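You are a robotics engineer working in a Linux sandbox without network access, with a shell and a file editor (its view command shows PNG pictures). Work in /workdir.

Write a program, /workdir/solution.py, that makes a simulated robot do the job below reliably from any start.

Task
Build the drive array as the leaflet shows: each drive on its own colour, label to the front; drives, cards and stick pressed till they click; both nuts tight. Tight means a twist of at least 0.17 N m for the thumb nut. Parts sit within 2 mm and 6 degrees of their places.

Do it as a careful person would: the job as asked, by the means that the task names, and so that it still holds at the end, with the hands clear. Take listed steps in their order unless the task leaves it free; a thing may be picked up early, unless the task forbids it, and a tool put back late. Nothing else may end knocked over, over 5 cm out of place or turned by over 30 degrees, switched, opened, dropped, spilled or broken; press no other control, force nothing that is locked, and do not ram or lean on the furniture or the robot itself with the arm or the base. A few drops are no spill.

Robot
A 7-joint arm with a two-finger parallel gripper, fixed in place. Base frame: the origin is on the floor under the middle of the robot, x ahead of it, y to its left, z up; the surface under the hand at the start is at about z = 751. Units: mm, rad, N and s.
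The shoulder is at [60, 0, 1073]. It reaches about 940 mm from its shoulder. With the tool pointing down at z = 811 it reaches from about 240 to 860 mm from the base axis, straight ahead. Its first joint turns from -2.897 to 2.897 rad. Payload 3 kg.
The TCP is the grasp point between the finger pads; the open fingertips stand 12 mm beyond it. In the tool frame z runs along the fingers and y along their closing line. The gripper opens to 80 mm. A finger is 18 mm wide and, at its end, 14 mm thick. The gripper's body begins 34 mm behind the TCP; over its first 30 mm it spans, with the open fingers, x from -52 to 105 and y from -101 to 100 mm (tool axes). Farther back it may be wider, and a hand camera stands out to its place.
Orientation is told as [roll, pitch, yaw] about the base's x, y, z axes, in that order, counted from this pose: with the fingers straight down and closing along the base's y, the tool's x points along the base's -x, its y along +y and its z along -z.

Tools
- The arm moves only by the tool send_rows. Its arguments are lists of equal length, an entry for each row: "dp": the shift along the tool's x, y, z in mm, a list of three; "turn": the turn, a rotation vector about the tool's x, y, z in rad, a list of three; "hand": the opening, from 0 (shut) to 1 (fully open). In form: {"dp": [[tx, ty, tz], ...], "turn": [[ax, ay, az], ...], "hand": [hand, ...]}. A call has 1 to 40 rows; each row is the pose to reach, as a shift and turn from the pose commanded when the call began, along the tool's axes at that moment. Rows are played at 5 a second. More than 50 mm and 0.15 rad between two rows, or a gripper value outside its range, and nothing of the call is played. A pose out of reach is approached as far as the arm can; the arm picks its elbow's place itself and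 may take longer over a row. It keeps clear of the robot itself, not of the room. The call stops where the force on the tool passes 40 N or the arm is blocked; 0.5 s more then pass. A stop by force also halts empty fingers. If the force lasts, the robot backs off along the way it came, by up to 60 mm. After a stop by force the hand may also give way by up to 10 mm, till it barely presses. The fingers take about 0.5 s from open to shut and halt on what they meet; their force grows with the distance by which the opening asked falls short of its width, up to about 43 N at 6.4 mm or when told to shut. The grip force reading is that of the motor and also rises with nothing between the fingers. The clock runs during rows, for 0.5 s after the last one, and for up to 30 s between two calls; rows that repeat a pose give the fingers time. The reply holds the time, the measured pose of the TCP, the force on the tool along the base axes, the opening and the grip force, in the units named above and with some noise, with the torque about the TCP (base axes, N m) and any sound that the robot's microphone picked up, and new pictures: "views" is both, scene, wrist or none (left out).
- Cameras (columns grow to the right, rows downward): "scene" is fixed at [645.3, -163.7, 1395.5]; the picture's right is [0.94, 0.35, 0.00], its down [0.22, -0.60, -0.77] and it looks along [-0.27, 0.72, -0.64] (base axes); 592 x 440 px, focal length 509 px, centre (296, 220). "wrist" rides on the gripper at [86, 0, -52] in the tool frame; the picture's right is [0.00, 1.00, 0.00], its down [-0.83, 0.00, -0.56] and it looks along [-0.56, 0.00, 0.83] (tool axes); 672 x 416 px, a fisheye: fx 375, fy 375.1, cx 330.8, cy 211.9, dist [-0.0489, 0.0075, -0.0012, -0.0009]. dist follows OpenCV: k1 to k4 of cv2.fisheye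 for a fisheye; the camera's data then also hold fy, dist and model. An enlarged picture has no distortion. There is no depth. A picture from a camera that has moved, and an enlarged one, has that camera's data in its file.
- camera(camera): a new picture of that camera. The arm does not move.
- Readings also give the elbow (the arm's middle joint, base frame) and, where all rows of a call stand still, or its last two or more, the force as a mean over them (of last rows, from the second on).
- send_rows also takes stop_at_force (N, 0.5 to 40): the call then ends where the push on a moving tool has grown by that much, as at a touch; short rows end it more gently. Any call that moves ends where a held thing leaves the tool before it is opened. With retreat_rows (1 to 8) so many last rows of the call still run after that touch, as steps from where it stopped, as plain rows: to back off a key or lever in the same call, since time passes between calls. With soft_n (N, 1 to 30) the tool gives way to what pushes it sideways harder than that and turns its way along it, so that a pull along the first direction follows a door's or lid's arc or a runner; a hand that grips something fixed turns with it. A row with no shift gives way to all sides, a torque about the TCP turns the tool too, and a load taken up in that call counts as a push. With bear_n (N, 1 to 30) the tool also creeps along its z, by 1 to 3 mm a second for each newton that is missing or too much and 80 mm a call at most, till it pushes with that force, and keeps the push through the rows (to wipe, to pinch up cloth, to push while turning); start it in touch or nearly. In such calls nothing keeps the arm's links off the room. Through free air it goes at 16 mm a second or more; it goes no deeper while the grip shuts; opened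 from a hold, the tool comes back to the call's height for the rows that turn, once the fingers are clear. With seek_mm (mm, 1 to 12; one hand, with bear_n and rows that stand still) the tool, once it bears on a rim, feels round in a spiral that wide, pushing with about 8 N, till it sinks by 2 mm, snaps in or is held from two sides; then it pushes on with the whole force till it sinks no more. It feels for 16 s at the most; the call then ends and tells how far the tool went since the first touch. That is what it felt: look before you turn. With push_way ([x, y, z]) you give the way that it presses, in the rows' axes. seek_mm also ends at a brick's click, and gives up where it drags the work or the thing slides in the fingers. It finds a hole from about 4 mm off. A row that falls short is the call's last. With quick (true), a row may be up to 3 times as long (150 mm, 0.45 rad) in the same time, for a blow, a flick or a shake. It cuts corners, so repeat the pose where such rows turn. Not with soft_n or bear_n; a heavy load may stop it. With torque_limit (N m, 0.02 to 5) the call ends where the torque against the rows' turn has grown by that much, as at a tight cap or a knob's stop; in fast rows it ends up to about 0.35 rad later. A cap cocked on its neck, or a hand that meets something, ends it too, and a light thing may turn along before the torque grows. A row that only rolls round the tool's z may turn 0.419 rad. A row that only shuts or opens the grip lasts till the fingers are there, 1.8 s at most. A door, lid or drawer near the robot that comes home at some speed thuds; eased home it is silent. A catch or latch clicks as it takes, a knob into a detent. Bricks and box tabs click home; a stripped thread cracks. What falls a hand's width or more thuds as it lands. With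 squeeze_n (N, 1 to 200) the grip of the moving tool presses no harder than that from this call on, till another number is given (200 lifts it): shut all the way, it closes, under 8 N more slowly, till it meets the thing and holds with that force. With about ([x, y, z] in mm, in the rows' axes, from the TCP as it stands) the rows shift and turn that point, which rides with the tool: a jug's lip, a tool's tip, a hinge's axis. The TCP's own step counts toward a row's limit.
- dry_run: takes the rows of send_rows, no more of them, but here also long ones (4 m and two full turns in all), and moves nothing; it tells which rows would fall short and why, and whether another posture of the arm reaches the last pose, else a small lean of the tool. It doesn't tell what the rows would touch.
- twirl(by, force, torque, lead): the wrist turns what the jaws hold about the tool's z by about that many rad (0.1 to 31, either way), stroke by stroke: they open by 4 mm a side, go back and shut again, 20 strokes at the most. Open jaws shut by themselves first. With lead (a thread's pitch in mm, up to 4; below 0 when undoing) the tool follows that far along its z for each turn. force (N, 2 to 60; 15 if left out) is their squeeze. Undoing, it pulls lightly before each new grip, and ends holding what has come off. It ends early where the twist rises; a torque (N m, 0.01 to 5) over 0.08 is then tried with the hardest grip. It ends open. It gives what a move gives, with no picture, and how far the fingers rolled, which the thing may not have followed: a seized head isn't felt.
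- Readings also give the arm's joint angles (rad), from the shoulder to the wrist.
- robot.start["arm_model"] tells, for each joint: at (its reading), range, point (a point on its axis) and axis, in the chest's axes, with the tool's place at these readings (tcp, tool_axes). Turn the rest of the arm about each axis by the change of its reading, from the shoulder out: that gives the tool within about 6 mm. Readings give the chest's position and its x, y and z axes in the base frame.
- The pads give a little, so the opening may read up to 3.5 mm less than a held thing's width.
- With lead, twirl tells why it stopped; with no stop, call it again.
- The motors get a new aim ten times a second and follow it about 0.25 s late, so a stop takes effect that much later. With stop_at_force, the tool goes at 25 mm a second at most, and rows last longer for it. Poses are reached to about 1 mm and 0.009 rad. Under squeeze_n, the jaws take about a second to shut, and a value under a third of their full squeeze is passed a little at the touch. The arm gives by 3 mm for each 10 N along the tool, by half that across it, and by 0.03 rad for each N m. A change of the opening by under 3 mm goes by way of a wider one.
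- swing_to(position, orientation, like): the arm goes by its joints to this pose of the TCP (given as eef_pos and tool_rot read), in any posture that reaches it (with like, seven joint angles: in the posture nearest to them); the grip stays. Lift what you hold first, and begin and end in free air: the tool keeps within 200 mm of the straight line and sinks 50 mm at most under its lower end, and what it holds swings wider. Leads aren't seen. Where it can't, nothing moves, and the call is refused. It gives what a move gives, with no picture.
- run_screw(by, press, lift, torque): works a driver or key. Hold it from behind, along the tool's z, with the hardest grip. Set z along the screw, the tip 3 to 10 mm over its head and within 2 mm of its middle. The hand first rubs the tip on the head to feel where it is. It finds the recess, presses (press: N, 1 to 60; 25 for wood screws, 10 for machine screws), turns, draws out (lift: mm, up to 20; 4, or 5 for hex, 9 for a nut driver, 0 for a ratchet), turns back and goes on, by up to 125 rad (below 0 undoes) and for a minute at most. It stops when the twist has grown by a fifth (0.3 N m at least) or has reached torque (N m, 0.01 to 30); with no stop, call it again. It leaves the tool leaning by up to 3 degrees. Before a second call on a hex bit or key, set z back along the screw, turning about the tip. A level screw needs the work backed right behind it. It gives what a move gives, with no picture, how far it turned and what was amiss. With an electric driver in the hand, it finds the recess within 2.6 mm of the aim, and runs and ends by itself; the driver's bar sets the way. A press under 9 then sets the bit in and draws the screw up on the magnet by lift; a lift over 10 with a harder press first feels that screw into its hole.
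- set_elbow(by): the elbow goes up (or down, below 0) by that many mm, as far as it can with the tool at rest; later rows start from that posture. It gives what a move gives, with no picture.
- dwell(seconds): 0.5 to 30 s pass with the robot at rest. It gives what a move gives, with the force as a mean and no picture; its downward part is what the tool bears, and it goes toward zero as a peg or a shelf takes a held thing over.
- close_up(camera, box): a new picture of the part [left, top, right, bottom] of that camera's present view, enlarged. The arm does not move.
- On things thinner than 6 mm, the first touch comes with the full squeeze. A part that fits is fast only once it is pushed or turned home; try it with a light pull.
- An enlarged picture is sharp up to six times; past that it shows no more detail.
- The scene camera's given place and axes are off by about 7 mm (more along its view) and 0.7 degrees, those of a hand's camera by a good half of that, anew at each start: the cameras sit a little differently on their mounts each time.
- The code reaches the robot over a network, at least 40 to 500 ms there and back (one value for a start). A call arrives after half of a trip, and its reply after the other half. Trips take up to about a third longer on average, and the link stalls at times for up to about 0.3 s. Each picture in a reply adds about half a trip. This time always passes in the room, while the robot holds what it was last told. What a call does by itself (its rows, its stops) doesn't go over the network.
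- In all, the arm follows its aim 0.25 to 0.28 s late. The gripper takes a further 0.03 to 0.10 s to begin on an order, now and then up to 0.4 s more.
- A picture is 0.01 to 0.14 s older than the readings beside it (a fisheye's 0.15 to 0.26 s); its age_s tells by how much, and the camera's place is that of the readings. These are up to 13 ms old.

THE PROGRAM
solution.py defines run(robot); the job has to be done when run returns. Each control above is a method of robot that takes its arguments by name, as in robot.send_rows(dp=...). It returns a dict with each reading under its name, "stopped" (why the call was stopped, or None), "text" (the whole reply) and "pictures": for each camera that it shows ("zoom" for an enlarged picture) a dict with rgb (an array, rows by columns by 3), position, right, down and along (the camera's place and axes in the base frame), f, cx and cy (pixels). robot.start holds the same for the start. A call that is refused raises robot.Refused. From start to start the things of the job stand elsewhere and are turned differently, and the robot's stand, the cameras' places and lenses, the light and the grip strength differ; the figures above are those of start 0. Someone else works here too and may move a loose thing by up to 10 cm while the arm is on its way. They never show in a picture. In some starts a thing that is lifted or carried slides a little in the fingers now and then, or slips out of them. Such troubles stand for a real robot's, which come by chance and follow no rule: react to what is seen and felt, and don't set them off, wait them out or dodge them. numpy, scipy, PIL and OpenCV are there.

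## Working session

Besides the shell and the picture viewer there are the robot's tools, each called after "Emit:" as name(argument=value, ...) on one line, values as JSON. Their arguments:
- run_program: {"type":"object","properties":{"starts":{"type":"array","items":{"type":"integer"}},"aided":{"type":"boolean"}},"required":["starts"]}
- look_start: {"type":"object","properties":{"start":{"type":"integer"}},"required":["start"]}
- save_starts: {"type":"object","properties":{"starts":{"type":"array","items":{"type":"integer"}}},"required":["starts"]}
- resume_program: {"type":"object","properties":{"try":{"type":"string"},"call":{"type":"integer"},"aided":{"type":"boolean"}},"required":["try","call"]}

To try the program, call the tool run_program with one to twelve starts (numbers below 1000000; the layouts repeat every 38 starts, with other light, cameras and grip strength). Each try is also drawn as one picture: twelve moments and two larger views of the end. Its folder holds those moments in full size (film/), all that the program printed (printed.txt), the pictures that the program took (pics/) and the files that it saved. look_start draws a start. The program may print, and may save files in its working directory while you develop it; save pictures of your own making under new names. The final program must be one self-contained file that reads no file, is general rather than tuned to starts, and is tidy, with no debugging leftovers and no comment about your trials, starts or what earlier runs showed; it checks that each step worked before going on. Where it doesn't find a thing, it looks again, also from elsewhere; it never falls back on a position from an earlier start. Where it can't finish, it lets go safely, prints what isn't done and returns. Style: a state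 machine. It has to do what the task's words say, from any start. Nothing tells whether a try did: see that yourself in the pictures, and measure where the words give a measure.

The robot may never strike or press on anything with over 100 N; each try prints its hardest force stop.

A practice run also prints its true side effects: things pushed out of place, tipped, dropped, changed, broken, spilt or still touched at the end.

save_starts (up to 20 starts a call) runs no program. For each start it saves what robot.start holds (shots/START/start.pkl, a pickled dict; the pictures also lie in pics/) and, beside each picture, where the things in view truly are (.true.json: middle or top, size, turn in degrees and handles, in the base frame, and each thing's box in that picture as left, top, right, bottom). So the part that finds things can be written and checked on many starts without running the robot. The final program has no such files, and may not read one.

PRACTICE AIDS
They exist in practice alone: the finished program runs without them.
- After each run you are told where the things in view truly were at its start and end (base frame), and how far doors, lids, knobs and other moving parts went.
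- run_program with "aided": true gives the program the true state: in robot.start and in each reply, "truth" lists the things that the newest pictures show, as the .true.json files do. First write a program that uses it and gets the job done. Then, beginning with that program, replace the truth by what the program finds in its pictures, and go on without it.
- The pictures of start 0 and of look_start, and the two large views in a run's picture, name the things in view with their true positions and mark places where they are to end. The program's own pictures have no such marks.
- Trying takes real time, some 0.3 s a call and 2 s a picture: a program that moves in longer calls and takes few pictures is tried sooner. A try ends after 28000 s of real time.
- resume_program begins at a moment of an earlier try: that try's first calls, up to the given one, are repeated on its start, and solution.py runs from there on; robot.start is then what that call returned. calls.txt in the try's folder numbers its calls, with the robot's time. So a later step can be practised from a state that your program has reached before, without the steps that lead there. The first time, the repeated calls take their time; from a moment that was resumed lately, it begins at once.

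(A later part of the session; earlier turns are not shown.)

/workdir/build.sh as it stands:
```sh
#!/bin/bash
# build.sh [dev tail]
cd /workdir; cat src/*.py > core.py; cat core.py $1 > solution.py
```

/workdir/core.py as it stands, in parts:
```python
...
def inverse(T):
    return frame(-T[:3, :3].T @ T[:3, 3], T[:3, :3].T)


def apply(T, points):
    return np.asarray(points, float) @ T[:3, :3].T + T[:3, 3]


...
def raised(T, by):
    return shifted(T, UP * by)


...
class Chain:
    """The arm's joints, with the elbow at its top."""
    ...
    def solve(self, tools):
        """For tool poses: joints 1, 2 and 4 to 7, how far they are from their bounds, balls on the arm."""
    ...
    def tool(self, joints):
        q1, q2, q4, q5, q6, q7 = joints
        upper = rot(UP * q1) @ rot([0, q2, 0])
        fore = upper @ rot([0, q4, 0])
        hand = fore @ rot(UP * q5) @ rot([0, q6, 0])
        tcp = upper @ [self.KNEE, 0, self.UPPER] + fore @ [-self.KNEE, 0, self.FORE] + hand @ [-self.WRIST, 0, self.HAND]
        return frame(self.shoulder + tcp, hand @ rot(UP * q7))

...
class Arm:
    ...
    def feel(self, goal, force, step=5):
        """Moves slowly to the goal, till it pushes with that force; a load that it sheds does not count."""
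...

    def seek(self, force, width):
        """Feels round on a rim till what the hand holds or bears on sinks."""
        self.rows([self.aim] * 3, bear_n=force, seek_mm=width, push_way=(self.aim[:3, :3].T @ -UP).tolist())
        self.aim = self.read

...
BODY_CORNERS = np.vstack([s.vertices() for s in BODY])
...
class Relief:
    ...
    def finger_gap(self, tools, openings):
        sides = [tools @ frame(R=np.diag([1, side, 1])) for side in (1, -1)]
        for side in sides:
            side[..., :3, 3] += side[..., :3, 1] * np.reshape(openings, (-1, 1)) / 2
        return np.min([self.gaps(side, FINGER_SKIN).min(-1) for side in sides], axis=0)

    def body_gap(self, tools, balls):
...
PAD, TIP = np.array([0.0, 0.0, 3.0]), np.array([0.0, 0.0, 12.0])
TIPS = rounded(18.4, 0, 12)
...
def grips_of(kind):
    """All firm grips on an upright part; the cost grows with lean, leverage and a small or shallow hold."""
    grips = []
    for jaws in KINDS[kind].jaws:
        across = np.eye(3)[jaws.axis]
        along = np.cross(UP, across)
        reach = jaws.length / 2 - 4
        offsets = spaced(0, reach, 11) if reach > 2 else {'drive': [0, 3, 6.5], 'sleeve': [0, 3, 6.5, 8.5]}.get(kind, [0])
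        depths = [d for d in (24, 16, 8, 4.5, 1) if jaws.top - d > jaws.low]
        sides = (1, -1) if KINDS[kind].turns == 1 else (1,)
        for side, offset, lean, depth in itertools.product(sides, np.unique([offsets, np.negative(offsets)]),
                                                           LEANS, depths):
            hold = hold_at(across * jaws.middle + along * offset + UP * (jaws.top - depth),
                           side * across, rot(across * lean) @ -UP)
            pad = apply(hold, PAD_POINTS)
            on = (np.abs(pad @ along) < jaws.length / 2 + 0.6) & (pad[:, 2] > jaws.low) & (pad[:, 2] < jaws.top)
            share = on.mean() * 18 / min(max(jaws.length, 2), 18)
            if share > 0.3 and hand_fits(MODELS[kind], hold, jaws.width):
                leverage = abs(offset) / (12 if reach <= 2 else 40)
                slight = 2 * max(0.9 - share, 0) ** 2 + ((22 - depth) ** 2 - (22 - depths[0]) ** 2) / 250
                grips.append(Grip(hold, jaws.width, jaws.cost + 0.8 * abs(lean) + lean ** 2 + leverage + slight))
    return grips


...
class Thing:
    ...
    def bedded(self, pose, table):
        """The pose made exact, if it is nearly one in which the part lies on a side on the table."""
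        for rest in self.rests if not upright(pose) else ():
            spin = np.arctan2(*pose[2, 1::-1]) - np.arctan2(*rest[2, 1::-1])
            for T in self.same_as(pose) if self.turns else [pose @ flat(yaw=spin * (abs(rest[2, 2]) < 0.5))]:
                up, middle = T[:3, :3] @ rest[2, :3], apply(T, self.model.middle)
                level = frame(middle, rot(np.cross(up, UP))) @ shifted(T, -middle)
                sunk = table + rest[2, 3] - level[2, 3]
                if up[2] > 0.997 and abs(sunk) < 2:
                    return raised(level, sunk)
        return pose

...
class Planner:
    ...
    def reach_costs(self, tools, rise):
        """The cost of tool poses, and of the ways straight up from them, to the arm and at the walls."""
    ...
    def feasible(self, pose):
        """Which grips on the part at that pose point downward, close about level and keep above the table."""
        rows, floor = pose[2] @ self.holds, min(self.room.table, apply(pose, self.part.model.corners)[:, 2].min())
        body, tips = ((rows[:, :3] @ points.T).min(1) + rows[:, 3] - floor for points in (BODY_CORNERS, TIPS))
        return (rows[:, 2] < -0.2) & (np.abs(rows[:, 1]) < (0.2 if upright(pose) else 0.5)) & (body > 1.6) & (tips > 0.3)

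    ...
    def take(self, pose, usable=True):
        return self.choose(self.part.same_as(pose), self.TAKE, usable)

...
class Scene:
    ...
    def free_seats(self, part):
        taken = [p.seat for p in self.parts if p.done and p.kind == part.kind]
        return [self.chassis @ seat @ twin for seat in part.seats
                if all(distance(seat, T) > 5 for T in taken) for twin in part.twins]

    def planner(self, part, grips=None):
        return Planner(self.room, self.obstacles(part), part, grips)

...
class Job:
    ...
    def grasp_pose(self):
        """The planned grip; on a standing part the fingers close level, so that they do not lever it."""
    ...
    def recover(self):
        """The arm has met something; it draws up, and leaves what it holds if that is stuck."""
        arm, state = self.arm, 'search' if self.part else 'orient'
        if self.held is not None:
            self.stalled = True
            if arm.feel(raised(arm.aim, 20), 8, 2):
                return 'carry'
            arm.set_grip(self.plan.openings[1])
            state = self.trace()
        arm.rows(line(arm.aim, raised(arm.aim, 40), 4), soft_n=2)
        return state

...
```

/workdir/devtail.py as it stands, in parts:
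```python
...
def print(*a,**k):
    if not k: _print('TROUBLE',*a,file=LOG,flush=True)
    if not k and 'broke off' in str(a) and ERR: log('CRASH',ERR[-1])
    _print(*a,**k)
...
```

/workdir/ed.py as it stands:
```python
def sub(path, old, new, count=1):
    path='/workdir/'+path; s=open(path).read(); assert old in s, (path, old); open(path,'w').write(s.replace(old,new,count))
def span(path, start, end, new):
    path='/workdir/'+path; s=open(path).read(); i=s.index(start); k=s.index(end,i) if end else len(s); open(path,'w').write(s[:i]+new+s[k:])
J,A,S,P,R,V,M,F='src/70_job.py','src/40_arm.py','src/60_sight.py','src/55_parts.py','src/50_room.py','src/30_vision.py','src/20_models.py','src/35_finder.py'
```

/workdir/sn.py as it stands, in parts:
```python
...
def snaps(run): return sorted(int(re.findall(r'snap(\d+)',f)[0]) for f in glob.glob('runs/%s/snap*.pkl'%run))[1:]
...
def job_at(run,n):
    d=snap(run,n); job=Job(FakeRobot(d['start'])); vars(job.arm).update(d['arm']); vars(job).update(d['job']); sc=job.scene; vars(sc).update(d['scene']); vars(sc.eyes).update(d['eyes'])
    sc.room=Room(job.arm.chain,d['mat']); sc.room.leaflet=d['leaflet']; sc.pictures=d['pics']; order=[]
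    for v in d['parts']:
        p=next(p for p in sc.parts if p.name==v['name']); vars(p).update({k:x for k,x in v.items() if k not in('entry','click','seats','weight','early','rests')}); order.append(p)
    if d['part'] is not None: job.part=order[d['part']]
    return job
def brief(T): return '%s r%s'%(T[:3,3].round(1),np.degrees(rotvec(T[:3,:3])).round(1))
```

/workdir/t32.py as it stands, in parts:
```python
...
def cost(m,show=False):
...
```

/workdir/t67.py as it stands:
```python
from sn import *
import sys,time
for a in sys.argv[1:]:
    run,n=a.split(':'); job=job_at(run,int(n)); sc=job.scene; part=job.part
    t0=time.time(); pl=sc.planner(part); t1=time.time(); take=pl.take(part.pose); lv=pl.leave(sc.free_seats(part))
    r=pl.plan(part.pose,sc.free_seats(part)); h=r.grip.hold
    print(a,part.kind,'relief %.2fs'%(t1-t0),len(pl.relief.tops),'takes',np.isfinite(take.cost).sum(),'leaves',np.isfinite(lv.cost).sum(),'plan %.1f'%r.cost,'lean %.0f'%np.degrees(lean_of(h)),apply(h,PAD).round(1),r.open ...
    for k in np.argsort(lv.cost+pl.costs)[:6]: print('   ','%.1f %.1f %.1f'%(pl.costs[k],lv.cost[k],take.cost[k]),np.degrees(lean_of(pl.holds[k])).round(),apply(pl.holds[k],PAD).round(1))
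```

```bash
cd /workdir && cat t52.py | head -30; python3 t52.py 042_start86:687; cat > t68.py <<'EOF'
from sn import *
job=job_at('042_start86',687); sc=job.scene; part=job.part
for p in sc.parts: print(p.name,p.done,None if p.pose is None else brief(inverse(sc.chassis)@p.pose))
print(brief(sc.chassis), sc.room.wall, brief(inverse(sc.room.mat)@sc.chassis), brief(inverse(sc.room.mat)@part.pose))
pl=sc.planner(part); seat=sc.free_seats(part)[0]
tools=seat@pl.holds; c,balls=pl.reach_costs(tools,100); bg=pl.relief.body_gap(tools,balls); fg=pl.relief.finger_gap(tools,np.full(len(tools),5.1)); f=pl.feasible(seat); take=pl.take(part.pose)
print(len(tools),f.sum(),np.isfinite(c).sum(),(bg>2.5).sum(),(fg>0.9).sum())
for k in np.flatnonzero((bg>1)&f): print(np.degrees(np.arcsin(pl.holds[k][1,2])).round(),apply(pl.holds[k],PAD).round(1),pl.holds[k][0,1],'reach %.1f body %.1f finger %.1f take %.1f'%(c[k],bg[k],fg[k],take.cost[k]))
EOF
python3 t68.py | head -90
```

```text
# top views of snapshots with the part in work
from sn import *
import sys
def top(job,size=448,span=330):
    sc=job.scene; part=job.part; pose=part.pose if part.pose is not None else part.last
    back=inverse(sc.room.mat); c=apply(back@pose,part.model.middle); im=np.full((size,size,3),255,np.uint8); s=size/span
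    def px(p): return np.int32(((p[:,:2]-c[:2])*[-s,s]+size/2)*16)
    cv2.polylines(im,[px(rounded(*MAT,0))],True,(200,180,120),1,cv2.LINE_AA,4)
    cv2.polylines(im,[px(np.array([[sc.room.wall,-400,0],[sc.room.wall,400,0.]]))],False,(0,0,0),2,cv2.LINE_AA,4)
    cv2.polylines(im,[px(apply(back@sc.room.leaflet,np.array([[-210,0,0],[210,0,0.]])))],False,(0,0,255),2,cv2.LINE_AA,4)
    sh=[(apply(back@T,so.vertices()),0) for m,T in sc.obstacles(part) for so in m.solids]
    sh=sorted(sh,key=lambda v:v[0][:,2].max())+[(apply(back@pose,so.vertices()),1) for so in part.model.solids]
    for v,k in sh:
        g=int(230-min(v[:,2].max(),150)*1.3); h=cv2.convexHull(px(v))
        cv2.fillConvexPoly(im,h,(255,80,80) if k else (g,g,g),cv2.LINE_AA,4); cv2.polylines(im,[h],True,(0,0,0),1,cv2.LINE_AA,4)
    sh=apply(back,sc.room.chain.shoulder); cv2.putText(im,'%s z%.0f r%.0f up%s'%(part.kind,c[2],np.linalg.norm((sh-c)[:2]),pose[2,:3].round(1)),(4,16),0,0.5,(0,100,0),1)
    cv2.rectangle(im,(0,0),(size-1,size-1),(0,0,0),1); return im
if __name__=='__main__':
    ims=[]
    for a in sys.argv[1:]:
        run,n=a.split(':'); n=min(k for k in snaps(run) if k>=int(n)); ims.append(top(job_at(run,n))); print(run,n)
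    sheet(ims)
042_start86 687
memory card True [-108.   24.   14.] r[  0.  -0. 180.]
purple battery True [ 264.4 -179.1    8.1] r[-35.   85.1  35.2]
red controller card False [201.2  -2.    6.2] r[-0.9 -0.9 -7. ]
dust filter False [289.4  12.3   5.8] r[-0.3  0.3 -7.5]
orange stick False [258.5 -55.9   5.2] r[  0.1   0.9 174.3]
fan False [  64.1 -191.9   -0.5] r[  -1.    -0.  -177.1]
first comb False [-376.2  -39.7    0.8] r[ 0.4 -0.5 22.4]
second comb False [-399.6 -116.3    0.7] r[  0.6   0.6 -83. ]
first sleeve False [-312.5  -60.6    0.6] r[ -1.3  -1.5 179.8]
second sleeve False [-306.3   11.9    0.7] r[ -0.6  -1.2 179.8]
green drive False [-197.    56.3    6.1] r[0.2 0.2 3. ]
blue drive False [-192.8   -4.1    6.6] r[-0.2  0.2  3.1]
yellow drive False [-189.2  -33.2    6.9] r[ 0.5 -1.2  3.4]
red drive False [-194.8   26.8    6.1] r[ 0.3 -0.   2.5]
top plate False [-228.6 -151.7    0.3] r[   0.1    0.5 -169.3]
first thumb nut False [ -79.3 -170.7    0.1] r[   1.8   -2.8 -177.5]
second thumb nut False [-66.2 101.1  -0.1] r[ -0.9   0.5 175.3]
[384.3 413.4 752. ] r[ -0.1  -0.1 -44.9] 432.0 [-40.1 -63.1   0. ] r[  -0.2    0.1 -179.8] [-241.4  -61.9    6.7] r[  1.6  -1.4 173.2]
902 870 550 71 720
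28.0 [  0.  -41.8  40. ] 1.0 reach inf body 4.0 finger 28.8 take inf
28.0 [  0.  -41.8  48. ] 1.0 reach inf body 4.0 finger 28.8 take inf
28.0 [  0.  -41.8  56. ] 1.0 reach inf body 4.0 finger 28.8 take inf
28.0 [  0.  -41.8  59.5] 1.0 reach inf body 4.0 finger 28.8 take inf
28.0 [  0.  -41.8  63. ] 1.0 reach inf body 4.0 finger 28.8 take inf
36.0 [  0.  -41.8  40. ] 1.0 reach inf body 10.0 finger 28.2 take inf
36.0 [  0.  -41.8  48. ] 1.0 reach inf body 10.0 finger 28.2 take inf
36.0 [  0.  -41.8  56. ] 1.0 reach inf body 10.0 finger 28.2 take inf
36.0 [  0.  -41.8  59.5] 1.0 reach inf body 10.0 finger 28.2 take inf
36.0 [  0.  -41.8  63. ] 1.0 reach inf body 10.0 finger 28.2 take inf
45.0 [  0.  -41.8  40. ] 1.0 reach inf body 16.0 finger 28.2 take inf
45.0 [  0.  -41.8  48. ] 1.0 reach inf body 16.0 finger 28.2 take inf
45.0 [  0.  -41.8  56. ] 1.0 reach inf body 16.0 finger 28.2 take inf
45.0 [  0.  -41.8  59.5] 1.0 reach inf body 16.0 finger 28.2 take inf
45.0 [  0.  -41.8  63. ] 1.0 reach inf body 16.0 finger 28.2 take inf
55.0 [  0.  -41.8  40. ] 1.0 reach inf body 23.0 finger 28.8 take inf
55.0 [  0.  -41.8  48. ] 1.0 reach inf body 23.0 finger 28.8 take inf
55.0 [  0.  -41.8  56. ] 1.0 reach inf body 23.0 finger 28.8 take inf
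55.0 [  0.  -41.8  59.5] 1.0 reach inf body 23.0 finger 28.8 take inf
55.0 [  0.  -41.8  63. ] 1.0 reach inf body 23.0 finger 28.8 take inf
65.0 [  0.  -41.8  40. ] 1.0 reach inf body 27.5 finger 29.2 take inf
65.0 [  0.  -41.8  48. ] 1.0 reach inf body 29.0 finger 29.2 take inf
65.0 [  0.  -41.8  56. ] 1.0 reach inf body 29.0 finger 29.2 take inf
65.0 [  0.  -41.8  59.5] 1.0 reach inf body 29.0 finger 29.2 take inf
65.0 [  0.  -41.8  63. ] 1.0 reach inf body 29.0 finger 29.2 take inf
45.0 [  0.  -31.4  40. ] 1.0 reach inf body 6.0 finger 19.0 take inf
45.0 [  0.  -31.4  48. ] 1.0 reach inf body 6.0 finger 19.0 take inf
45.0 [  0.  -31.4  56. ] 1.0 reach inf body 6.0 finger 19.0 take inf
45.0 [  0.  -31.4  59.5] 1.0 reach inf body 6.0 finger 19.0 take inf
45.0 [  0.  -31.4  63. ] 1.0 reach inf body 6.0 finger 19.0 take inf
55.0 [  0.  -31.4  40. ] 1.0 reach inf body 12.5 finger 19.5 take inf
55.0 [  0.  -31.4  48. ] 1.0 reach inf body 12.5 finger 19.5 take inf
55.0 [  0.  -31.4  56. ] 1.0 reach inf body 12.5 finger 19.5 take inf
55.0 [  0.  -31.4  59.5] 1.0 reach inf body 12.5 finger 19.5 take inf
55.0 [  0.  -31.4  63. ] 1.0 reach inf body 12.5 finger 19.5 take inf
65.0 [  0.  -31.4  40. ] 1.0 reach inf body 18.5 finger 20.0 take inf
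65.0 [  0.  -31.4  48. ] 1.0 reach inf body 18.5 finger 20.0 take inf
65.0 [  0.  -31.4  56. ] 1.0 reach inf body 18.5 finger 20.0 take inf
65.0 [  0.  -31.4  59.5] 1.0 reach inf body 18.5 finger 20.0 take inf
65.0 [  0.  -31.4  63. ] 1.0 reach inf body 18.5 finger 20.0 take inf
55.0 [  0.  -20.9  56. ] 1.0 reach inf body 2.0 finger 11.8 take inf
55.0 [  0.  -20.9  59.5] 1.0 reach inf body 2.0 finger 11.8 take inf
55.0 [  0.  -20.9  63. ] 1.0 reach inf body 2.0 finger 11.8 take inf
65.0 [  0.  -20.9  59.5] 1.0 reach inf body 8.0 finger 12.0 take inf
65.0 [  0.  -20.9  63. ] 1.0 reach inf body 8.0 finger 12.0 take inf
28.0 [  0.  -41.8  40. ] -1.0 reach inf body 4.0 finger 28.8 take inf
28.0 [  0.  -41.8  48. ] -1.0 reach inf body 4.0 finger 28.8 take inf
28.0 [  0.  -41.8  56. ] -1.0 reach inf body 4.0 finger 28.8 take inf
28.0 [  0.  -41.8  59.5] -1.0 reach inf body 4.0 finger 28.8 take inf
28.0 [  0.  -41.8  63. ] -1.0 reach inf body 4.0 finger 28.8 take inf
36.0 [  0.  -41.8  40. ] -1.0 reach inf body 10.0 finger 28.2 take inf
36.0 [  0.  -41.8  48. ] -1.0 reach inf body 10.0 finger 28.2 take inf
36.0 [  0.  -41.8  56. ] -1.0 reach inf body 10.0 finger 28.2 take inf
36.0 [  0.  -41.8  59.5] -1.0 reach inf body 10.0 finger 28.2 take inf
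36.0 [  0.  -41.8  63. ] -1.0 reach inf body 10.0 finger 28.2 take inf
45.0 [  0.  -41.8  48. ] -1.0 reach inf body 7.0 finger 28.2 take inf
45.0 [  0.  -41.8  56. ] -1.0 reach inf body 16.0 finger 28.2 take inf
45.0 [  0.  -41.8  59.5] -1.0 reach inf body 16.0 finger 28.2 take inf
45.0 [  0.  -41.8  63. ] -1.0 reach inf body 16.0 finger 28.2 take inf
55.0 [  0.  -41.8  56. ] -1.0 reach inf body 2.0 finger 28.8 take inf
55.0 [  0.  -41.8  59.5] -1.0 reach inf body 7.0 finger 28.8 take inf
55.0 [  0.  -41.8  63. ] -1.0 reach inf body 11.5 finger 28.8 take inf
45.0 [  0.  -31.4  40. ] -1.0 reach inf body 6.0 finger 19.0 take inf
45.0 [  0.  -31.4  48. ] -1.0 reach inf body 6.0 finger 19.0 take inf
45.0 [  0.  -31.4  56. ] -1.0 reach inf body 6.0 finger 19.0 take inf
45.0 [  0.  -31.4  59.5] -1.0 reach inf body 6.0 finger 19.0 take inf
45.0 [  0.  -31.4  63. ] -1.0 reach inf body 6.0 finger 19.0 take inf
55.0 [  0.  -31.4  56. ] -1.0 reach inf body 11.2 finger 19.5 take inf
55.0 [  0.  -31.4  59.5] -1.0 reach inf body 12.5 finger 19.5 take inf
55.0 [  0.  -31.4  63. ] -1.0 reach inf body 12.5 finger 19.5 take inf
55.0 [  0.  -20.9  56. ] -1.0 reach inf body 2.0 finger 11.8 take inf
```

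View /workdir/tmp/v.png

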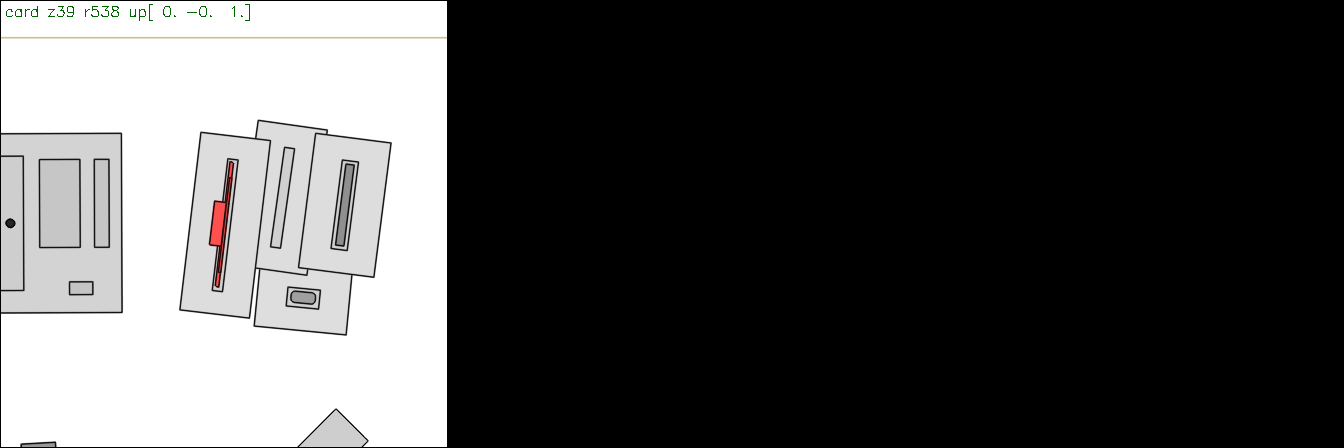

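```bash
cd /workdir && cat > e1.py <<'EOF'
from ed import *
sub(P,"depths = [d for d in (24, 16, 8, 4.5, 1) if jaws.top - d > jaws.low]","depths = [d for d in (24, 16, 8, 4.5, 1) if jaws.top - d > jaws.low] + [-1.5] * (kind == 'card')")
EOF
python3 e1.py; ./build.sh; python3 t67.py 042_start86:687; grep -n "joint 7\|TROUBLE" runs/042_start110/log.txt | cut -c1-260 | head -40
```

```text
042_start86:687 card relief 3.00s 26 takes 748 leaves 26 plan 4.4 lean 0 [  0.  -41.8  65.5] (np.float64(15.6), np.float64(9.6)) z18 table 752.0398846804632
    3.9 0.5 0.1 0.0 [ 0.  41.8 65.5]
    3.9 0.5 0.1 0.0 [  0.  -41.8  65.5]
    3.9 0.6 0.1 0.0 [ 0.  41.8 65.5]
    3.9 0.6 0.1 0.0 [  0.  -41.8  65.5]
    3.4 1.1 0.1 0.0 [ 0.  31.4 65.5]
    3.4 1.1 0.1 0.0 [  0.  -31.4  65.5]
78:TROUBLE memory card: the fingers caught on something
305:TROUBLE dust filter: it is not where it was
326:TROUBLE dust filter: it is not where it was
347:TROUBLE dust filter: it is not where it was
368:TROUBLE dust filter: it is not where it was
388:TROUBLE dust filter: it is not where it was sought
408:TROUBLE dust filter: it is not where it was sought
430:TROUBLE dust filter: the hand has no room for it
432:TROUBLE Not done: dust filter, orange stick, fan, first comb, second comb, first sleeve, second sleeve, green drive, blue drive, yellow drive, red drive, top plate, first thumb nut, second thumb nut
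500:TROUBLE fan: the fingers met something beside it
511:TROUBLE fan: the fingers met something beside it
522:TROUBLE fan: the fingers met something beside it
532:    #800 send_ 5 {'stop_at_force': 5} t1738 F [-0.1, 0.1, 0.0] Q [-0.01, 0.04, 0.01] o 73.7  out of reach, approached as far as the arm can: row 2 (row 2: joint 7 at its end (1 is at the shoulder); short by 3.0 mm and 0.105 rad)
533:TROUBLE fan: the fingers met something beside it
535:    #801 send_ 10 {'stop_at_force': 8} t1738 F [0.5, -0.2, 0.5] Q [-0.02, 0.02, -0.01] o 73.7  out of reach, approached as far as the arm can: row 1 (row 1: joint 7 at its end (1 is at the shoulder); short by 10.0 mm and 0.0 rad)
536:TROUBLE fan: the hand was stopped as it rose (out of reach, approached as far as the arm can)
538:    #802 send_ 10 {'soft_n': 2} t1739 F [-0.7, 0.5, 0.8] Q [-0.01, 0.0, -0.01] o 73.7  out of reach, approached as far as the arm can: row 1 (row 1: joint 7 at its end (1 is at the shoulder); short by 1.0 mm and 0.0 rad)
540:    #803 send_ 9 {'stop_at_force': 8} t1740 F [-0.4, 0.4, 0.4] Q [0.01, -0.03, 0.01] o 73.7  out of reach, approached as far as the arm can: row 1 (row 1: joint 7 at its end (1 is at the shoulder); short by 14.0 mm and 0.0 rad)
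541:TROUBLE fan: the hand was stopped as it rose (out of reach, approached as far as the arm can)
543:    #804 send_ 10 {'soft_n': 2} t1741 F [0.3, 0.4, -0.6] Q [-0.02, 0.05, 0.0] o 73.7  out of reach, approached as far as the arm can: row 1 (row 1: joint 7 at its end (1 is at the shoulder); short by 1.0 mm and 0.0 rad)
545:    #805 send_ 9 {'stop_at_force': 8} t1742 F [0.0, 0.2, 0.0] Q [0.01, 0.06, -0.02] o 73.7  out of reach, approached as far as the arm can: row 1 (row 1: joint 7 at its end (1 is at the shoulder); short by 6.0 mm and 0.017 rad)
546:TROUBLE fan: the hand was stopped as it rose (out of reach, approached as far as the arm can)
548:TROUBLE Not done: fan, first comb, second comb, first sleeve, second sleeve, green drive, blue drive, yellow drive, red drive, top plate, first thumb nut, second thumb nut
549:    #806 send_ 9 {'stop_at_force': 8} t1743 F [0.5, 0.9, 0.0] Q [-0.02, 0.0, 0.05] o 73.7  out of reach, approached as far as the arm can: row 1 (row 1: joint 7 at its end (1 is at the shoulder); short by 9.0 mm and 0.0 rad)
550:TROUBLE fan: the hand was stopped as it rose (out of reach, approached as far as the arm can)
553:    #807 send_ 8 {'stop_at_force': 8} t1752 F [0.7, -0.4, -0.2] Q [0.02, 0.03, -0.01] o 73.7  out of reach, approached as far as the arm can: row 1 (row 1: joint 7 at its end (1 is at the shoulder); short by 11.0 mm and 0.0 rad)
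554:TROUBLE first comb: the hand was stopped as it rose (out of reach, approached as far as the arm can)
556:    #808 send_ 10 {'soft_n': 2} t1753 F [-0.6, -0.3, -1.0] Q [0.04, 0.0, -0.01] o 73.7  out of reach, approached as far as the arm can: row 1 (row 1: joint 7 at its end (1 is at the shoulder); short by 1.0 mm and 0.0 rad)
558:    #809 send_ 8 {'stop_at_force': 8} t1754 F [0.1, -0.8, -0.1] Q [0.04, 0.02, -0.03] o 73.7  out of reach, approached as far as the arm can: row 1 (row 1: joint 7 at its end (1 is at the shoulder); short by 14.0 mm and 0.0 rad)
559:TROUBLE first comb: the hand was stopped as it rose (out of reach, approached as far as the arm can)
561:    #810 send_ 10 {'soft_n': 2} t1755 F [-0.6, 0.2, 0.7] Q [0.0, 0.03, -0.01] o 73.7  out of reach, approached as far as the arm can: row 1 (row 1: joint 7 at its end (1 is at the shoulder); short by 0.0 mm and 0.0 rad)
563:    #811 send_ 8 {'stop_at_force': 8} t1756 F [0.5, -0.4, -0.9] Q [0.04, -0.02, -0.01] o 73.7  out of reach, approached as far as the arm can: row 1 (row 1: joint 7 at its end (1 is at the shoulder); short by 12.0 mm and 0.0 rad)
564:TROUBLE first comb: the hand was stopped as it rose (out of reach, approached as far as the arm can)
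566:    #812 send_ 10 {'soft_n': 2} t1757 F [0.5, 0.0, 1.5] Q [0.01, 0.01, -0.01] o 73.7  out of reach, approached as far as the arm can: row 2 (row 2: joint 7 at its end (1 is at the shoulder); short by 4.0 mm and 0.0 rad)
568:    #813 send_ 7 {'stop_at_force': 8} t1758 F [0.8, -0.1, 0.2] Q [0.04, -0.01, 0.0] o 73.7  out of reach, approached as far as the arm can: row 1 (row 1: joint 7 at its end (1 is at the shoulder); short by 14.0 mm and 0.017 rad)
569:TROUBLE first comb: the hand was stopped as it rose (out of reach, approached as far as the arm can)
571:    #814 send_ 10 {'soft_n': 2} t1759 F [0.0, 0.3, -0.1] Q [0.02, -0.01, -0.03] o 73.7  out of reach, approached as far as the arm can: row 2 (row 2: joint 7 at its end (1 is at the shoulder); short by 3.0 mm and 0.0 rad)
573:    #815 send_ 7 {'stop_at_force': 8} t1760 F [0.7, 0.5, -0.4] Q [0.06, 0.0, 0.02] o 73.7  out of reach, approached as far as the arm can: row 1 (row 1: joint 7 at its end (1 is at the shoulder); short by 6.0 mm and 0.017 rad)
574:TROUBLE first comb: the hand was stopped as it rose (out of reach, approached as far as the arm can)
576:    #816 send_ 10 {'soft_n': 2} t1761 F [-0.8, -0.1, -0.3] Q [0.05, -0.01, 0.01] o 73.7  out of reach, approached as far as the arm can: row 2 (row 2: joint 7 at its end (1 is at the shoulder); short by 1.0 mm and 0.0 rad)
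```

```bash
cd /workdir && sed -n 488,534p runs/042_start110/log.txt | cut -c1-260; cat > t68.py <<'EOF'
from sn import *
import sys
run=sys.argv[1]
for n in [k for k in snaps(run) if int(sys.argv[2])<=k<=int(sys.argv[3])]:
    job=job_at(run,n); a=job.arm
    print(n,job.state,'joints',np.round(a.joints,2),'model',a.chain.solve(a.read).joints.round(2),brief(a.read))
    if job.state=='pick':
        t=job.grasp_pose(); print('   grasp',brief(t),a.chain.solve(t).joints.round(2),'lowest tip',apply(t,TIPS)[:,2].min(),'body',apply(t,BODY_CORNERS)[:,2].min(),'balls',(a.chain.solve(t).balls[:,2]-Chain.RADII).round())
EOF
python3 t68.py 042_start110 730 806; grep -n "^ *79[0-9] \|^ *77[0-9] " runs/042_start110/calls.txt | cut -c1-200 | head -40
```

```text
   at second thumb nut [228.1 307.4 751.9] r[  0.3  -1.7 139.8] 
#709 pic195 choose  (2340s)
#709 pic195 locate fan (2340s)
    fit 85 study fan q0.91 [70, 87, 87] d [-0.4  0.5 60.8] r[179.7  -0.7   0. ] -> mid [333.6 259.3 764.5] z[-1.  0.  0.] s0.05
    fit 86 loose fan q1.00 [87] d [  0.3 -30.2  30. ] r[-90.    0.1   0. ]  s0.07
    fit 87 loose fan q0.82 [87, 66] d [  0.  -30.   29.8] r[-89.9  -0.    0. ]  s0.08
    fit 88 loose fan q0.97 [66] d [ 0.  -0.9  0.2] r[-0.  0.  0.]  s0.21
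    plan 0.6 w60 lean68 pad [-0.   0.  38.3] [73.7 73.7] False z-0 FALLEN [-1.  0.  0.]>[0. 0. 1.]  
#726 pic200 pick  (2481s)
    #727 send_ 3  t1536 F [0.1, 0.08, -0.27] Q [-0.03, 0.02, 0.0] o 73.9  
    #728 send_ 8  t1538 F [-0.3, -0.1, -0.1] Q [-0.01, 0.03, -0.01] o 73.9  
    #732 send_ 2 {'stop_at_force': 5} t1546 F [-0.3, 0.4, -0.4] Q [-0.01, 0.0, -0.01] o 73.9  STOP
TROUBLE fan: the fingers met something beside it
#732 pic200 locate fan (2488s)
    fit 89 study fan q0.94 [87, 87, 70] d [-0.5 -0.4 -0.2] r[-0.   0.4 -0. ] -> mid [333.7 259.4 764.4] z[-1.    0.    0.01] s0.05
    fit 90 loose fan q1.00 [87] d [ 0.1 -0.1 -0.2] r[-0.   0.3 -0. ]  s0.07
    fit 91 loose fan q0.98 [87, 66] d [  0.  -29.9  30. ] r[-90.   0.   0.]  s0.07
    fit 92 loose fan q0.96 [66] d [  0.  -29.7  30.1] r[-90.1  -0.    0. ]  s0.19
    plan 0.6 w60 lean68 pad [-0.   0.  38.3] [73.7 73.7] False z-0 FALLEN [-1.  0.  0.]>[0. 0. 1.]  
#750 pic205 pick  (2577s)
    #751 send_ 3  t1600 F [0.03, -0.12, 0.09] Q [-0.01, -0.01, 0.01] o 73.9  
    #752 send_ 8  t1603 F [-0.01, 0.1, -0.13] Q [0.01, 0.0, -0.01] o 73.9  
    #756 send_ 2 {'stop_at_force': 5} t1610 F [-0.1, -0.2, 1.0] Q [0.01, -0.04, 0.01] o 73.6  STOP
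TROUBLE fan: the fingers met something beside it
#756 pic205 locate fan (2581s)
    fit 93 study fan q0.99 [87, 87, 70] d [-0.4 30.1 29.8] r[90.   0.1  0.3] -> mid [333.4 259.3 764.3] z[-1.   -0.    0.01] s0.05
    fit 94 loose fan q0.99 [87] d [ 0.1 29.9 29.9] r[90.   0.3 -0.1]  s0.07
    fit 95 loose fan q0.89 [87, 66] d [  0.  -30.   30.3] r[-90.1   0.    0. ]  s0.07
    fit 96 loose fan q0.96 [66] d [ 0.  -0.1  0.4] r[ 0.1  0.  -0. ]  s0.20
    plan 0.6 w60 lean68 pad [-0.   0.  38.3] [73.7 73.7] False z-0 FALLEN [-1.  0. -0.]>[0. 0. 1.]  
#773 pic210 pick  (2681s)
    #774 send_ 3  t1664 F [-0.1, -0.03, -0.03] Q [0.04, 0.01, -0.01] o 73.7  
    #775 send_ 8  t1667 F [-0.08, -0.11, 0.03] Q [-0.01, 0.0, 0.04] o 73.7  
    #779 send_ 2 {'stop_at_force': 5} t1674 F [0.1, -0.1, 1.5] Q [-0.01, -0.07, -0.06] o 73.6  STOP
TROUBLE fan: the fingers met something beside it
#779 pic210 locate fan (2685s)
    fit 97 study fan q0.98 [87, 87, 70] d [-0.4  0.  59.9] r[-179.9    0.3   -0.3] -> mid [333.6 259.5 764.4] z[-1. -0.  0.] s0.05
    fit 98 loose fan q0.99 [87] d [ 0.2 30.2 29.9] r[90.   0.3 -0. ]  s0.07
    fit 99 loose fan q0.85 [87, 66] d [ 0.  -0.  60.2] r[179.9   0.   -0. ]  s0.07
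    fit 100 loose fan q0.96 [66] d [ 0.  29.4 29.8] r[90. -0. -0.]  s0.19
    plan 0.6 w60 lean68 pad [-0.   0.  38.3] [73.7 73.7] False z-0 FALLEN [-1.  0.  0.]>[0. 0. 1.]  
#796 pic215 pick  (2769s)
    #797 send_ 3  t1728 F [0.03, 0.09, 0.06] Q [0.01, 0.0, -0.02] o 73.7  
    #798 send_ 8  t1730 F [-0.01, -0.06, -0.06] Q [0.02, 0.0, -0.02] o 73.7  
    #800 send_ 5 {'stop_at_force': 5} t1738 F [-0.1, 0.1, 0.0] Q [-0.01, 0.04, 0.01] o 73.7  out of reach, approached as far as the arm can: row 2 (row 2: joint 7 at its end (1 is at the shoulder); short by 3.0 mm and 0.105 rad)
TROUBLE fan: the fingers met something beside it
#800 pic215 locate fan (2773s)
732 locate joints [ 0.75  0.34  0.06  2.51 -0.37  0.66 -3.36] model [ 0.82  0.34  2.51 -0.33  0.65 -3.39] [335.3 267.2 774.3] r[127.2 103.5 -25.2]
750 pick joints [ 0.69  0.2  -0.03  2.58  0.48  0.7  -2.71] model [ 0.66  0.19  2.58  0.48  0.69 -2.7 ] [342.7 257.9 816.7] r[-173.5   17.    34.8]
   grasp [335.4 268.7 766.9] r[126.6 104.  -25.2] [ 0.82  0.37  2.5  -0.34  0.64 -3.38] lowest tip 752.3146186559031 body 767.7406541685717 balls [ 832.  869.  906.  938.  933.  926. 1034. 1119. 1198.]
756 locate joints [ 0.77  0.34  0.05  2.51 -0.37  0.65 -3.36] model [ 0.82  0.34  2.51 -0.34  0.65 -3.38] [334.8 268.3 774. ] r[126.9 103.6 -24.6]
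773 pick joints [ 0.64  0.19  0.02  2.59  0.47  0.68 -2.7 ] model [ 0.66  0.19  2.59  0.48  0.68 -2.7 ] [342.4 256.9 816.9] r[-173.5   16.9   34.1]
   grasp [335.4 268.9 766.9] r[126.5 104.1 -25.2] [ 0.82  0.37  2.5  -0.34  0.64 -3.38] lowest tip 752.3146187054161 body 767.740653496057 balls [ 832.  869.  906.  938.  933.  926. 1034. 1119. 1198.]
779 locate joints [ 0.76  0.35  0.05  2.5  -0.37  0.66 -3.36] model [ 0.82  0.35  2.51 -0.34  0.65 -3.39] [335.  268.1 772.2] r[126.6 104.  -25.3]
796 pick joints [ 0.64  0.2   0.03  2.58  0.46  0.68 -2.69] model [ 0.67  0.2   2.58  0.47  0.68 -2.7 ] [342.5 257.5 815.7] r[-173.8   16.7   34.2]
   grasp [324.4 261.4 766.9] r[ 15.3 156.8  -3. ] [ 0.73  0.31  2.63 -1.73  0.31 -3.66] lowest tip 752.3146188126649 body 767.7406545005018 balls [ 832.  869.  906.  938.  929.  915. 1024. 1116. 1200.]
800 locate joints [-0.57  0.73  1.31  2.66 -1.58  1.06 -3.64] model [ 0.79  0.17  2.7  -1.15  0.43 -3.79] [328.1 261.4 804.7] r[ 47.  150.7  -8.6]
802 search joints [-0.57  0.67  1.31  2.67 -1.55  1.01 -3.65] model [ 0.79  0.15  2.71 -1.13  0.43 -3.81] [327.5 261.7 809.2] r[ 47.  150.7  -8.6]
804 search joints [-0.58  0.69  1.33  2.67 -1.56  1.04 -3.64] model [ 0.8   0.15  2.71 -1.13  0.44 -3.8 ] [327.  261.5 811.1] r[ 47.7 150.1  -8.4]
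806 locate joints [-0.65  0.73  1.41  2.68 -1.56  1.1  -3.64] model [ 0.81  0.1   2.73 -1.1   0.46 -3.82] [327.6 263.6 825.4] r[ 48.1 149.   -7.5]
770:770 1656.0 s swing_to
771:771 1661.7 s send_rows
772:772 1662.7 s send_rows
773:773 1662.9 s close_up
774:774 1664.5 s send_rows
775:775 1666.8 s send_rows
776:776 1670.3 s send_rows
777:777 1671.5 s send_rows
778:778 1673.2 s send_rows
779:779 1674.5 s send_rows
790:790 1712.4 s swing_to
791:791 1713.5 s send_rows
792:792 1713.7 s close_up
793:793 1719.5 s swing_to
794:794 1725.2 s send_rows
795:795 1726.2 s send_rows
796:796 1726.4 s close_up
797:797 1728.0 s send_rows
798:798 1730.3 s send_rows
799:799 1736.4 s send_rows
```

```bash
cd /workdir && cat > e1.py <<'EOF'
from ed import *
sub(P,"                    return raised(level, sunk)\n","                    return raised(level, sunk) @ inverse(T) @ (pose if self.turns else T)\n")
sub(A,"    def seek(self, force, width):",'''    def unwind(self):
        """Draws up a little, and takes the joints away from their bounds."""
        bounds = self.chain.BOUNDS + [0.15, -0.15]
        eased = self.chain.tool(np.clip(self.chain.solve(self.aim).joints, *bounds.T))
        self.feel(raised(eased, max((self.aim - eased)[2, 3], 0) + 20), 8)

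    def seek(self, force, width):''')
sub(J,"""        arm, state = self.arm, 'search' if self.part else 'orient'
""","""        arm, state = self.arm, 'search' if self.part else 'orient'
        if 'out of reach' in str(arm.stopped):
            arm.unwind()
""")
EOF
python3 e1.py; ./build.sh; for r in 90 100; do grep -n "stick" runs/042_start$r/log.txt | grep -v "HELD\|fit\| at " | cut -c1-200 | head -30; done
```

```text
229:#374 pic99 locate orange stick (1060s)
241:DROPPED orange stick swing 0.4 tilt0.00 search
258:#417 pic110 locate orange stick (1188s)
261:TROUBLE orange stick: the hand has no room for it
279:#461 pic121 locate orange stick (1460s)
290:TROUBLE orange stick: the fingers did not close on it
291:#486 pic126 locate orange stick (1560s)
293:TROUBLE orange stick: the hand was stopped as it rose (stopped in row 1: the force on the tool changed by as much as was asked; the commanded pose now lies on the row's line, as far along as the t
311:#511 pic133 locate orange stick (1605s)
314:TROUBLE orange stick: the hand has no room for it
332:#554 pic144 locate orange stick (1819s)
342:TROUBLE orange stick: the fingers met something beside it
343:#576 pic149 locate orange stick (1919s)
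353:TROUBLE orange stick: the fingers met something beside it
354:#599 pic154 locate orange stick (2018s)
364:TROUBLE orange stick: the fingers met something beside it
366:TROUBLE Not done: orange stick, fan, first comb, second comb, first sleeve, second sleeve, green drive, blue drive, yellow drive, red drive, top plate, first thumb nut, second thumb nut
271:TROUBLE Not done: purple battery, red controller card, dust filter, orange stick, fan, first comb, second comb, first sleeve, second sleeve, green drive, blue drive, yellow drive, red drive, top p
352:#545 pic161 locate orange stick (4100s)
363:DROPPED orange stick rise 45.6 tilt0.00 search
365:    TRUTH #569 search orange boot stick [567. 347. 762.] 76.0 90
381:#588 pic172 locate orange stick (4356s)
384:TROUBLE orange stick: the hand has no room for it
402:#621 pic183 locate orange stick (4688s)
423:#658 pic192 locate orange stick (4801s)
434:TROUBLE orange stick: the fingers did not close on it
435:#683 pic197 locate orange stick (4873s)
457:#725 pic206 locate orange stick (4982s)
479:#767 pic215 locate orange stick (5077s)
489:TROUBLE orange stick: the fingers met something beside it
490:#791 pic220 locate orange stick (5147s)
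500:TROUBLE orange stick: the fingers met something beside it
501:#814 pic225 locate orange stick (5217s)
511:TROUBLE orange stick: the fingers met something beside it
512:#837 pic230 locate orange stick (5283s)
522:TROUBLE orange stick: the fingers met something beside it
523:#860 pic235 locate orange stick (5358s)
533:TROUBLE orange stick: the fingers met something beside it
535:TROUBLE Not done: orange stick, fan, first comb, second comb, first sleeve, second sleeve, green drive, blue drive, yellow drive, red drive, top plate, first thumb nut, second thumb nut
569:    TRUTH #933 search orange boot stick [581. 160. 756.] -120.0 90
```

```bash
cd /workdir && sed -n '258,262p;279,293p;332,342p' runs/042_start90/log.txt | cut -c1-220;  sed -n '381,385p;402,405p;423,435p;479,489p' runs/042_start100/log.txt | cut -c1-220; python3 t52.py 042_start90:430 042_start90:470 042_start90:560 042_start100:600 042_start100:660 042_start100:770
```

```text
#417 pic110 locate orange stick (1188s)
    fit 52 study stick q0.79 [70, 65, 69] d [0.9 0.8 0.7] r[ -1.6  -0.4 174.2] -> mid [535.2  14.4 755.4] z[ 0.1  -0.99  0.  ] s0.08
    fit 53 loose stick q0.84 [63] d [ 0.4  0.  -1.1] r[-0.1  0.  -0.1]  s0.12
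TROUBLE orange stick: the hand has no room for it
#429 pic114 shove  (1310s)
#461 pic121 locate orange stick (1460s)
    fit 55 study stick q0.74 [70, 71, 68] d [ 0.8  0.6 -0.4] r[   0.6    0.5 -174.5] -> mid [501.1   9.3 755.7] z[-0.14 -0.99  0.01] s0.09
    fit 56 loose stick q0.87 [65] d [-0.1  0.   0.1] r[ 0.  -0.  -0.1]  s0.11
    fit 57 loose stick q0.82 [64, 65] d [-0.2 -0.7 -0. ] r[-0.6 -0.4 -7.7]  s0.40
    fit 58 loose stick q0.77 [64] d [ 0.8 -0.  -0.1] r[-0.  -0.1 -0. ]  s0.24
    plan 10.8 w36 lean90 pad [-16.6  -5.6  30.1] [50.2 50.2] False z4 FALLEN [-0. -1.  0.]>[ 0. -1.  0.]  
#477 pic126 pick  (1555s)
    #478 send_ 3  t984 F [0.05, 0.11, -0.1] Q [0.0, -0.01, 0.0] o 50.1  
    #479 send_ 8  t986 F [-0.14, -0.07, -0.09] Q [0.04, 0.01, -0.02] o 50.1  
    #485 send_ 3  t993 F [0.23, -0.3, 2.65] Q [-0.03, -0.04, 0.0] o 0.0  
    #486 send_ 3  t994 F [-3.18, 1.4, 6.66] Q [0.01, -0.01, 0.0] o 39.7  stopped in row 1: the force on the tool passed its limit at 40 N (the readings are from after the stop); the commanded pose is now the measured one
TROUBLE orange stick: the fingers did not close on it
#486 pic126 locate orange stick (1560s)
    #487 send_ 12 {'stop_at_force': 12.66} t995 F [0.4, -0.8, -0.1] Q [-0.04, 0.01, 0.03] o 50.5  STOP
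TROUBLE orange stick: the hand was stopped as it rose (stopped in row 1: the force on the tool changed by as much as was asked; the commanded pose now lies on the row's line, as far along as the tool got)
#554 pic144 locate orange stick (1819s)
    fit 63 study stick q0.82 [71, 71, 70] d [ 0.7  0.4 -0.1] r[ 0.4 -0.4 -2.4] -> mid [527.4   8.1 755.9] z[ 0.04 -1.    0.01] s0.08
    fit 64 loose stick q0.79 [70] d [-0.3 -0.4 -0.4] r[-0.4  0.2  2.4]  s0.24
    fit 65 loose stick q0.77 [70, 66] d [-0.1 -0.   0.3] r[-0.   0.2  0. ]  s0.10
    fit 66 loose stick q0.75 [66] d [-0.1 -0.  -0.1] r[ 0.  -0.2  0. ]  s0.26
    plan 7.9 w36 lean90 pad [-0.6 -5.6 30.1] [50.2 50.2] False z4 FALLEN [ 0. -1. -0.]>[ 0. -1.  0.]  
#570 pic149 pick  (1917s)
    #571 send_ 3  t1182 F [0.17, -0.14, 0.02] Q [0.03, 0.01, -0.04] o 50.0  
    #572 send_ 8  t1185 F [0.18, -0.02, 0.1] Q [0.0, -0.05, -0.01] o 50.0  
    #576 send_ 1 {'stop_at_force': 5} t1189 F [-0.5, 0.0, 0.0] Q [0.01, -0.01, 0.0] o 49.8  STOP
TROUBLE orange stick: the fingers met something beside it
#588 pic172 locate orange stick (4356s)
    fit 61 study stick q0.84 [68, 70, 70] d [ 0.8 -2.   1.3] r[   3.2   -8.5 -177.7] -> mid [568.6 347.4 761.9] z[-0.02  1.    0.02] s0.42
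    fit 62 loose stick q0.90 [70] d [ 0.1 -0.  -1.5] r[-0.2 -0.1  0.1]  s0.16
TROUBLE orange stick: the hand has no room for it
#600 pic176 shove  (4436s)
#621 pic183 locate orange stick (4688s)
    fit 64 study stick q0.72 [71, 71, 71] d [-33.2   9.1  31.8] r[76.  60.6 57.7] -> mid [568.1 347.  763.2] z[-0.02  1.   -0.03] s0.58
    fit 65 loose stick q0.90 [70] d [0.8 0.1 0.1] r[ 0.3 -0.6 -0.1]  s0.15
    fit 66 loose stick q0.89 [70, 70] d [-0.1  0.  -0.1] r[0.2 0.2 0.1]  s0.12
#658 pic192 locate orange stick (4801s)
    fit 70 study stick q0.83 [71, 63, 71] d [11.7 -6.8  1.4] r[  13.6  -11.2 -167.3] -> mid [608.5  49.9 760.2] z[ 0.21  0.97 -0.11] s0.16
    fit 71 loose stick q0.87 [71] d [-0.2 -0.2 -0.5] r[-0.5  0.  -0.1]  s0.16
    fit 72 loose stick q0.88 [71, 71] d [-0.  -0.3  0. ] r[-0.6  0.  -0.4]  s0.12
    fit 73 loose stick q0.94 [71] d [-0.  -0.3 -0.2] r[-0.6 -0.  -0.2]  s0.16
    plan 7.7 w12 lean68 pad [ 0.  -8.4  6.2] [26. 26.] False z4 FALLEN [-0.2 -1.  -0.1]>[ 0. -1.  0.]  
#675 pic197 pick  (4866s)
    #676 send_ 3  t1576 F [-0.02, 0.12, -0.09] Q [0.0, -0.01, 0.02] o 26.2  
    #677 send_ 8  t1578 F [-0.21, -0.14, -0.02] Q [-0.02, -0.02, -0.03] o 26.2  
    #682 send_ 3  t1584 F [0.16, 0.03, 0.02] Q [0.01, 0.01, 0.02] o 17.1  
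    #683 send_ 3  t1586 F [-0.05, 0.11, -0.16] Q [0.02, 0.02, -0.01] o 25.9  
TROUBLE orange stick: the fingers did not close on it
#683 pic197 locate orange stick (4873s)
#767 pic215 locate orange stick (5077s)
    fit 86 study stick q0.83 [71, 62, 69] d [-0.4 -0.7  3.4] r[   1.   112.2 -138.8] -> mid [582.9 159.7 756.1] z[0.03 1.   0.01] s0.08
    fit 87 loose stick q0.84 [65] d [-0.5  0.4  0.1] r[  0.3  -0.9 178.4]  s0.21
    fit 88 loose stick q0.88 [66, 70] d [-0.8  0.   0.2] r[-0.   0.6 -0. ]  s0.10
    fit 89 loose stick q0.83 [70] d [-0.  -0.  -0.3] r[-0.  -0.1  0. ]  s0.19
    plan 6.6 w12 lean83 pad [ 0.  -6.7  0.3] [26. 26.] False z4 FALLEN [ 0. -1.  0.]>[ 0. -1.  0.]  
#785 pic220 pick  (5142s)
    #786 send_ 3  t1840 F [0.03, 0.17, -0.02] Q [0.0, -0.01, -0.03] o 25.4  
    #787 send_ 8  t1842 F [0.13, 0.09, -0.14] Q [-0.01, 0.01, 0.01] o 25.4  
    #791 send_ 2 {'stop_at_force': 5} t1847 F [0.1, 0.1, 1.5] Q [-0.01, 0.01, 0.0] o 25.6  STOP
TROUBLE orange stick: the fingers met something beside it
042_start90 438
042_start90 477
042_start90 570
042_start100 600
042_start100 675
042_start100 785
```

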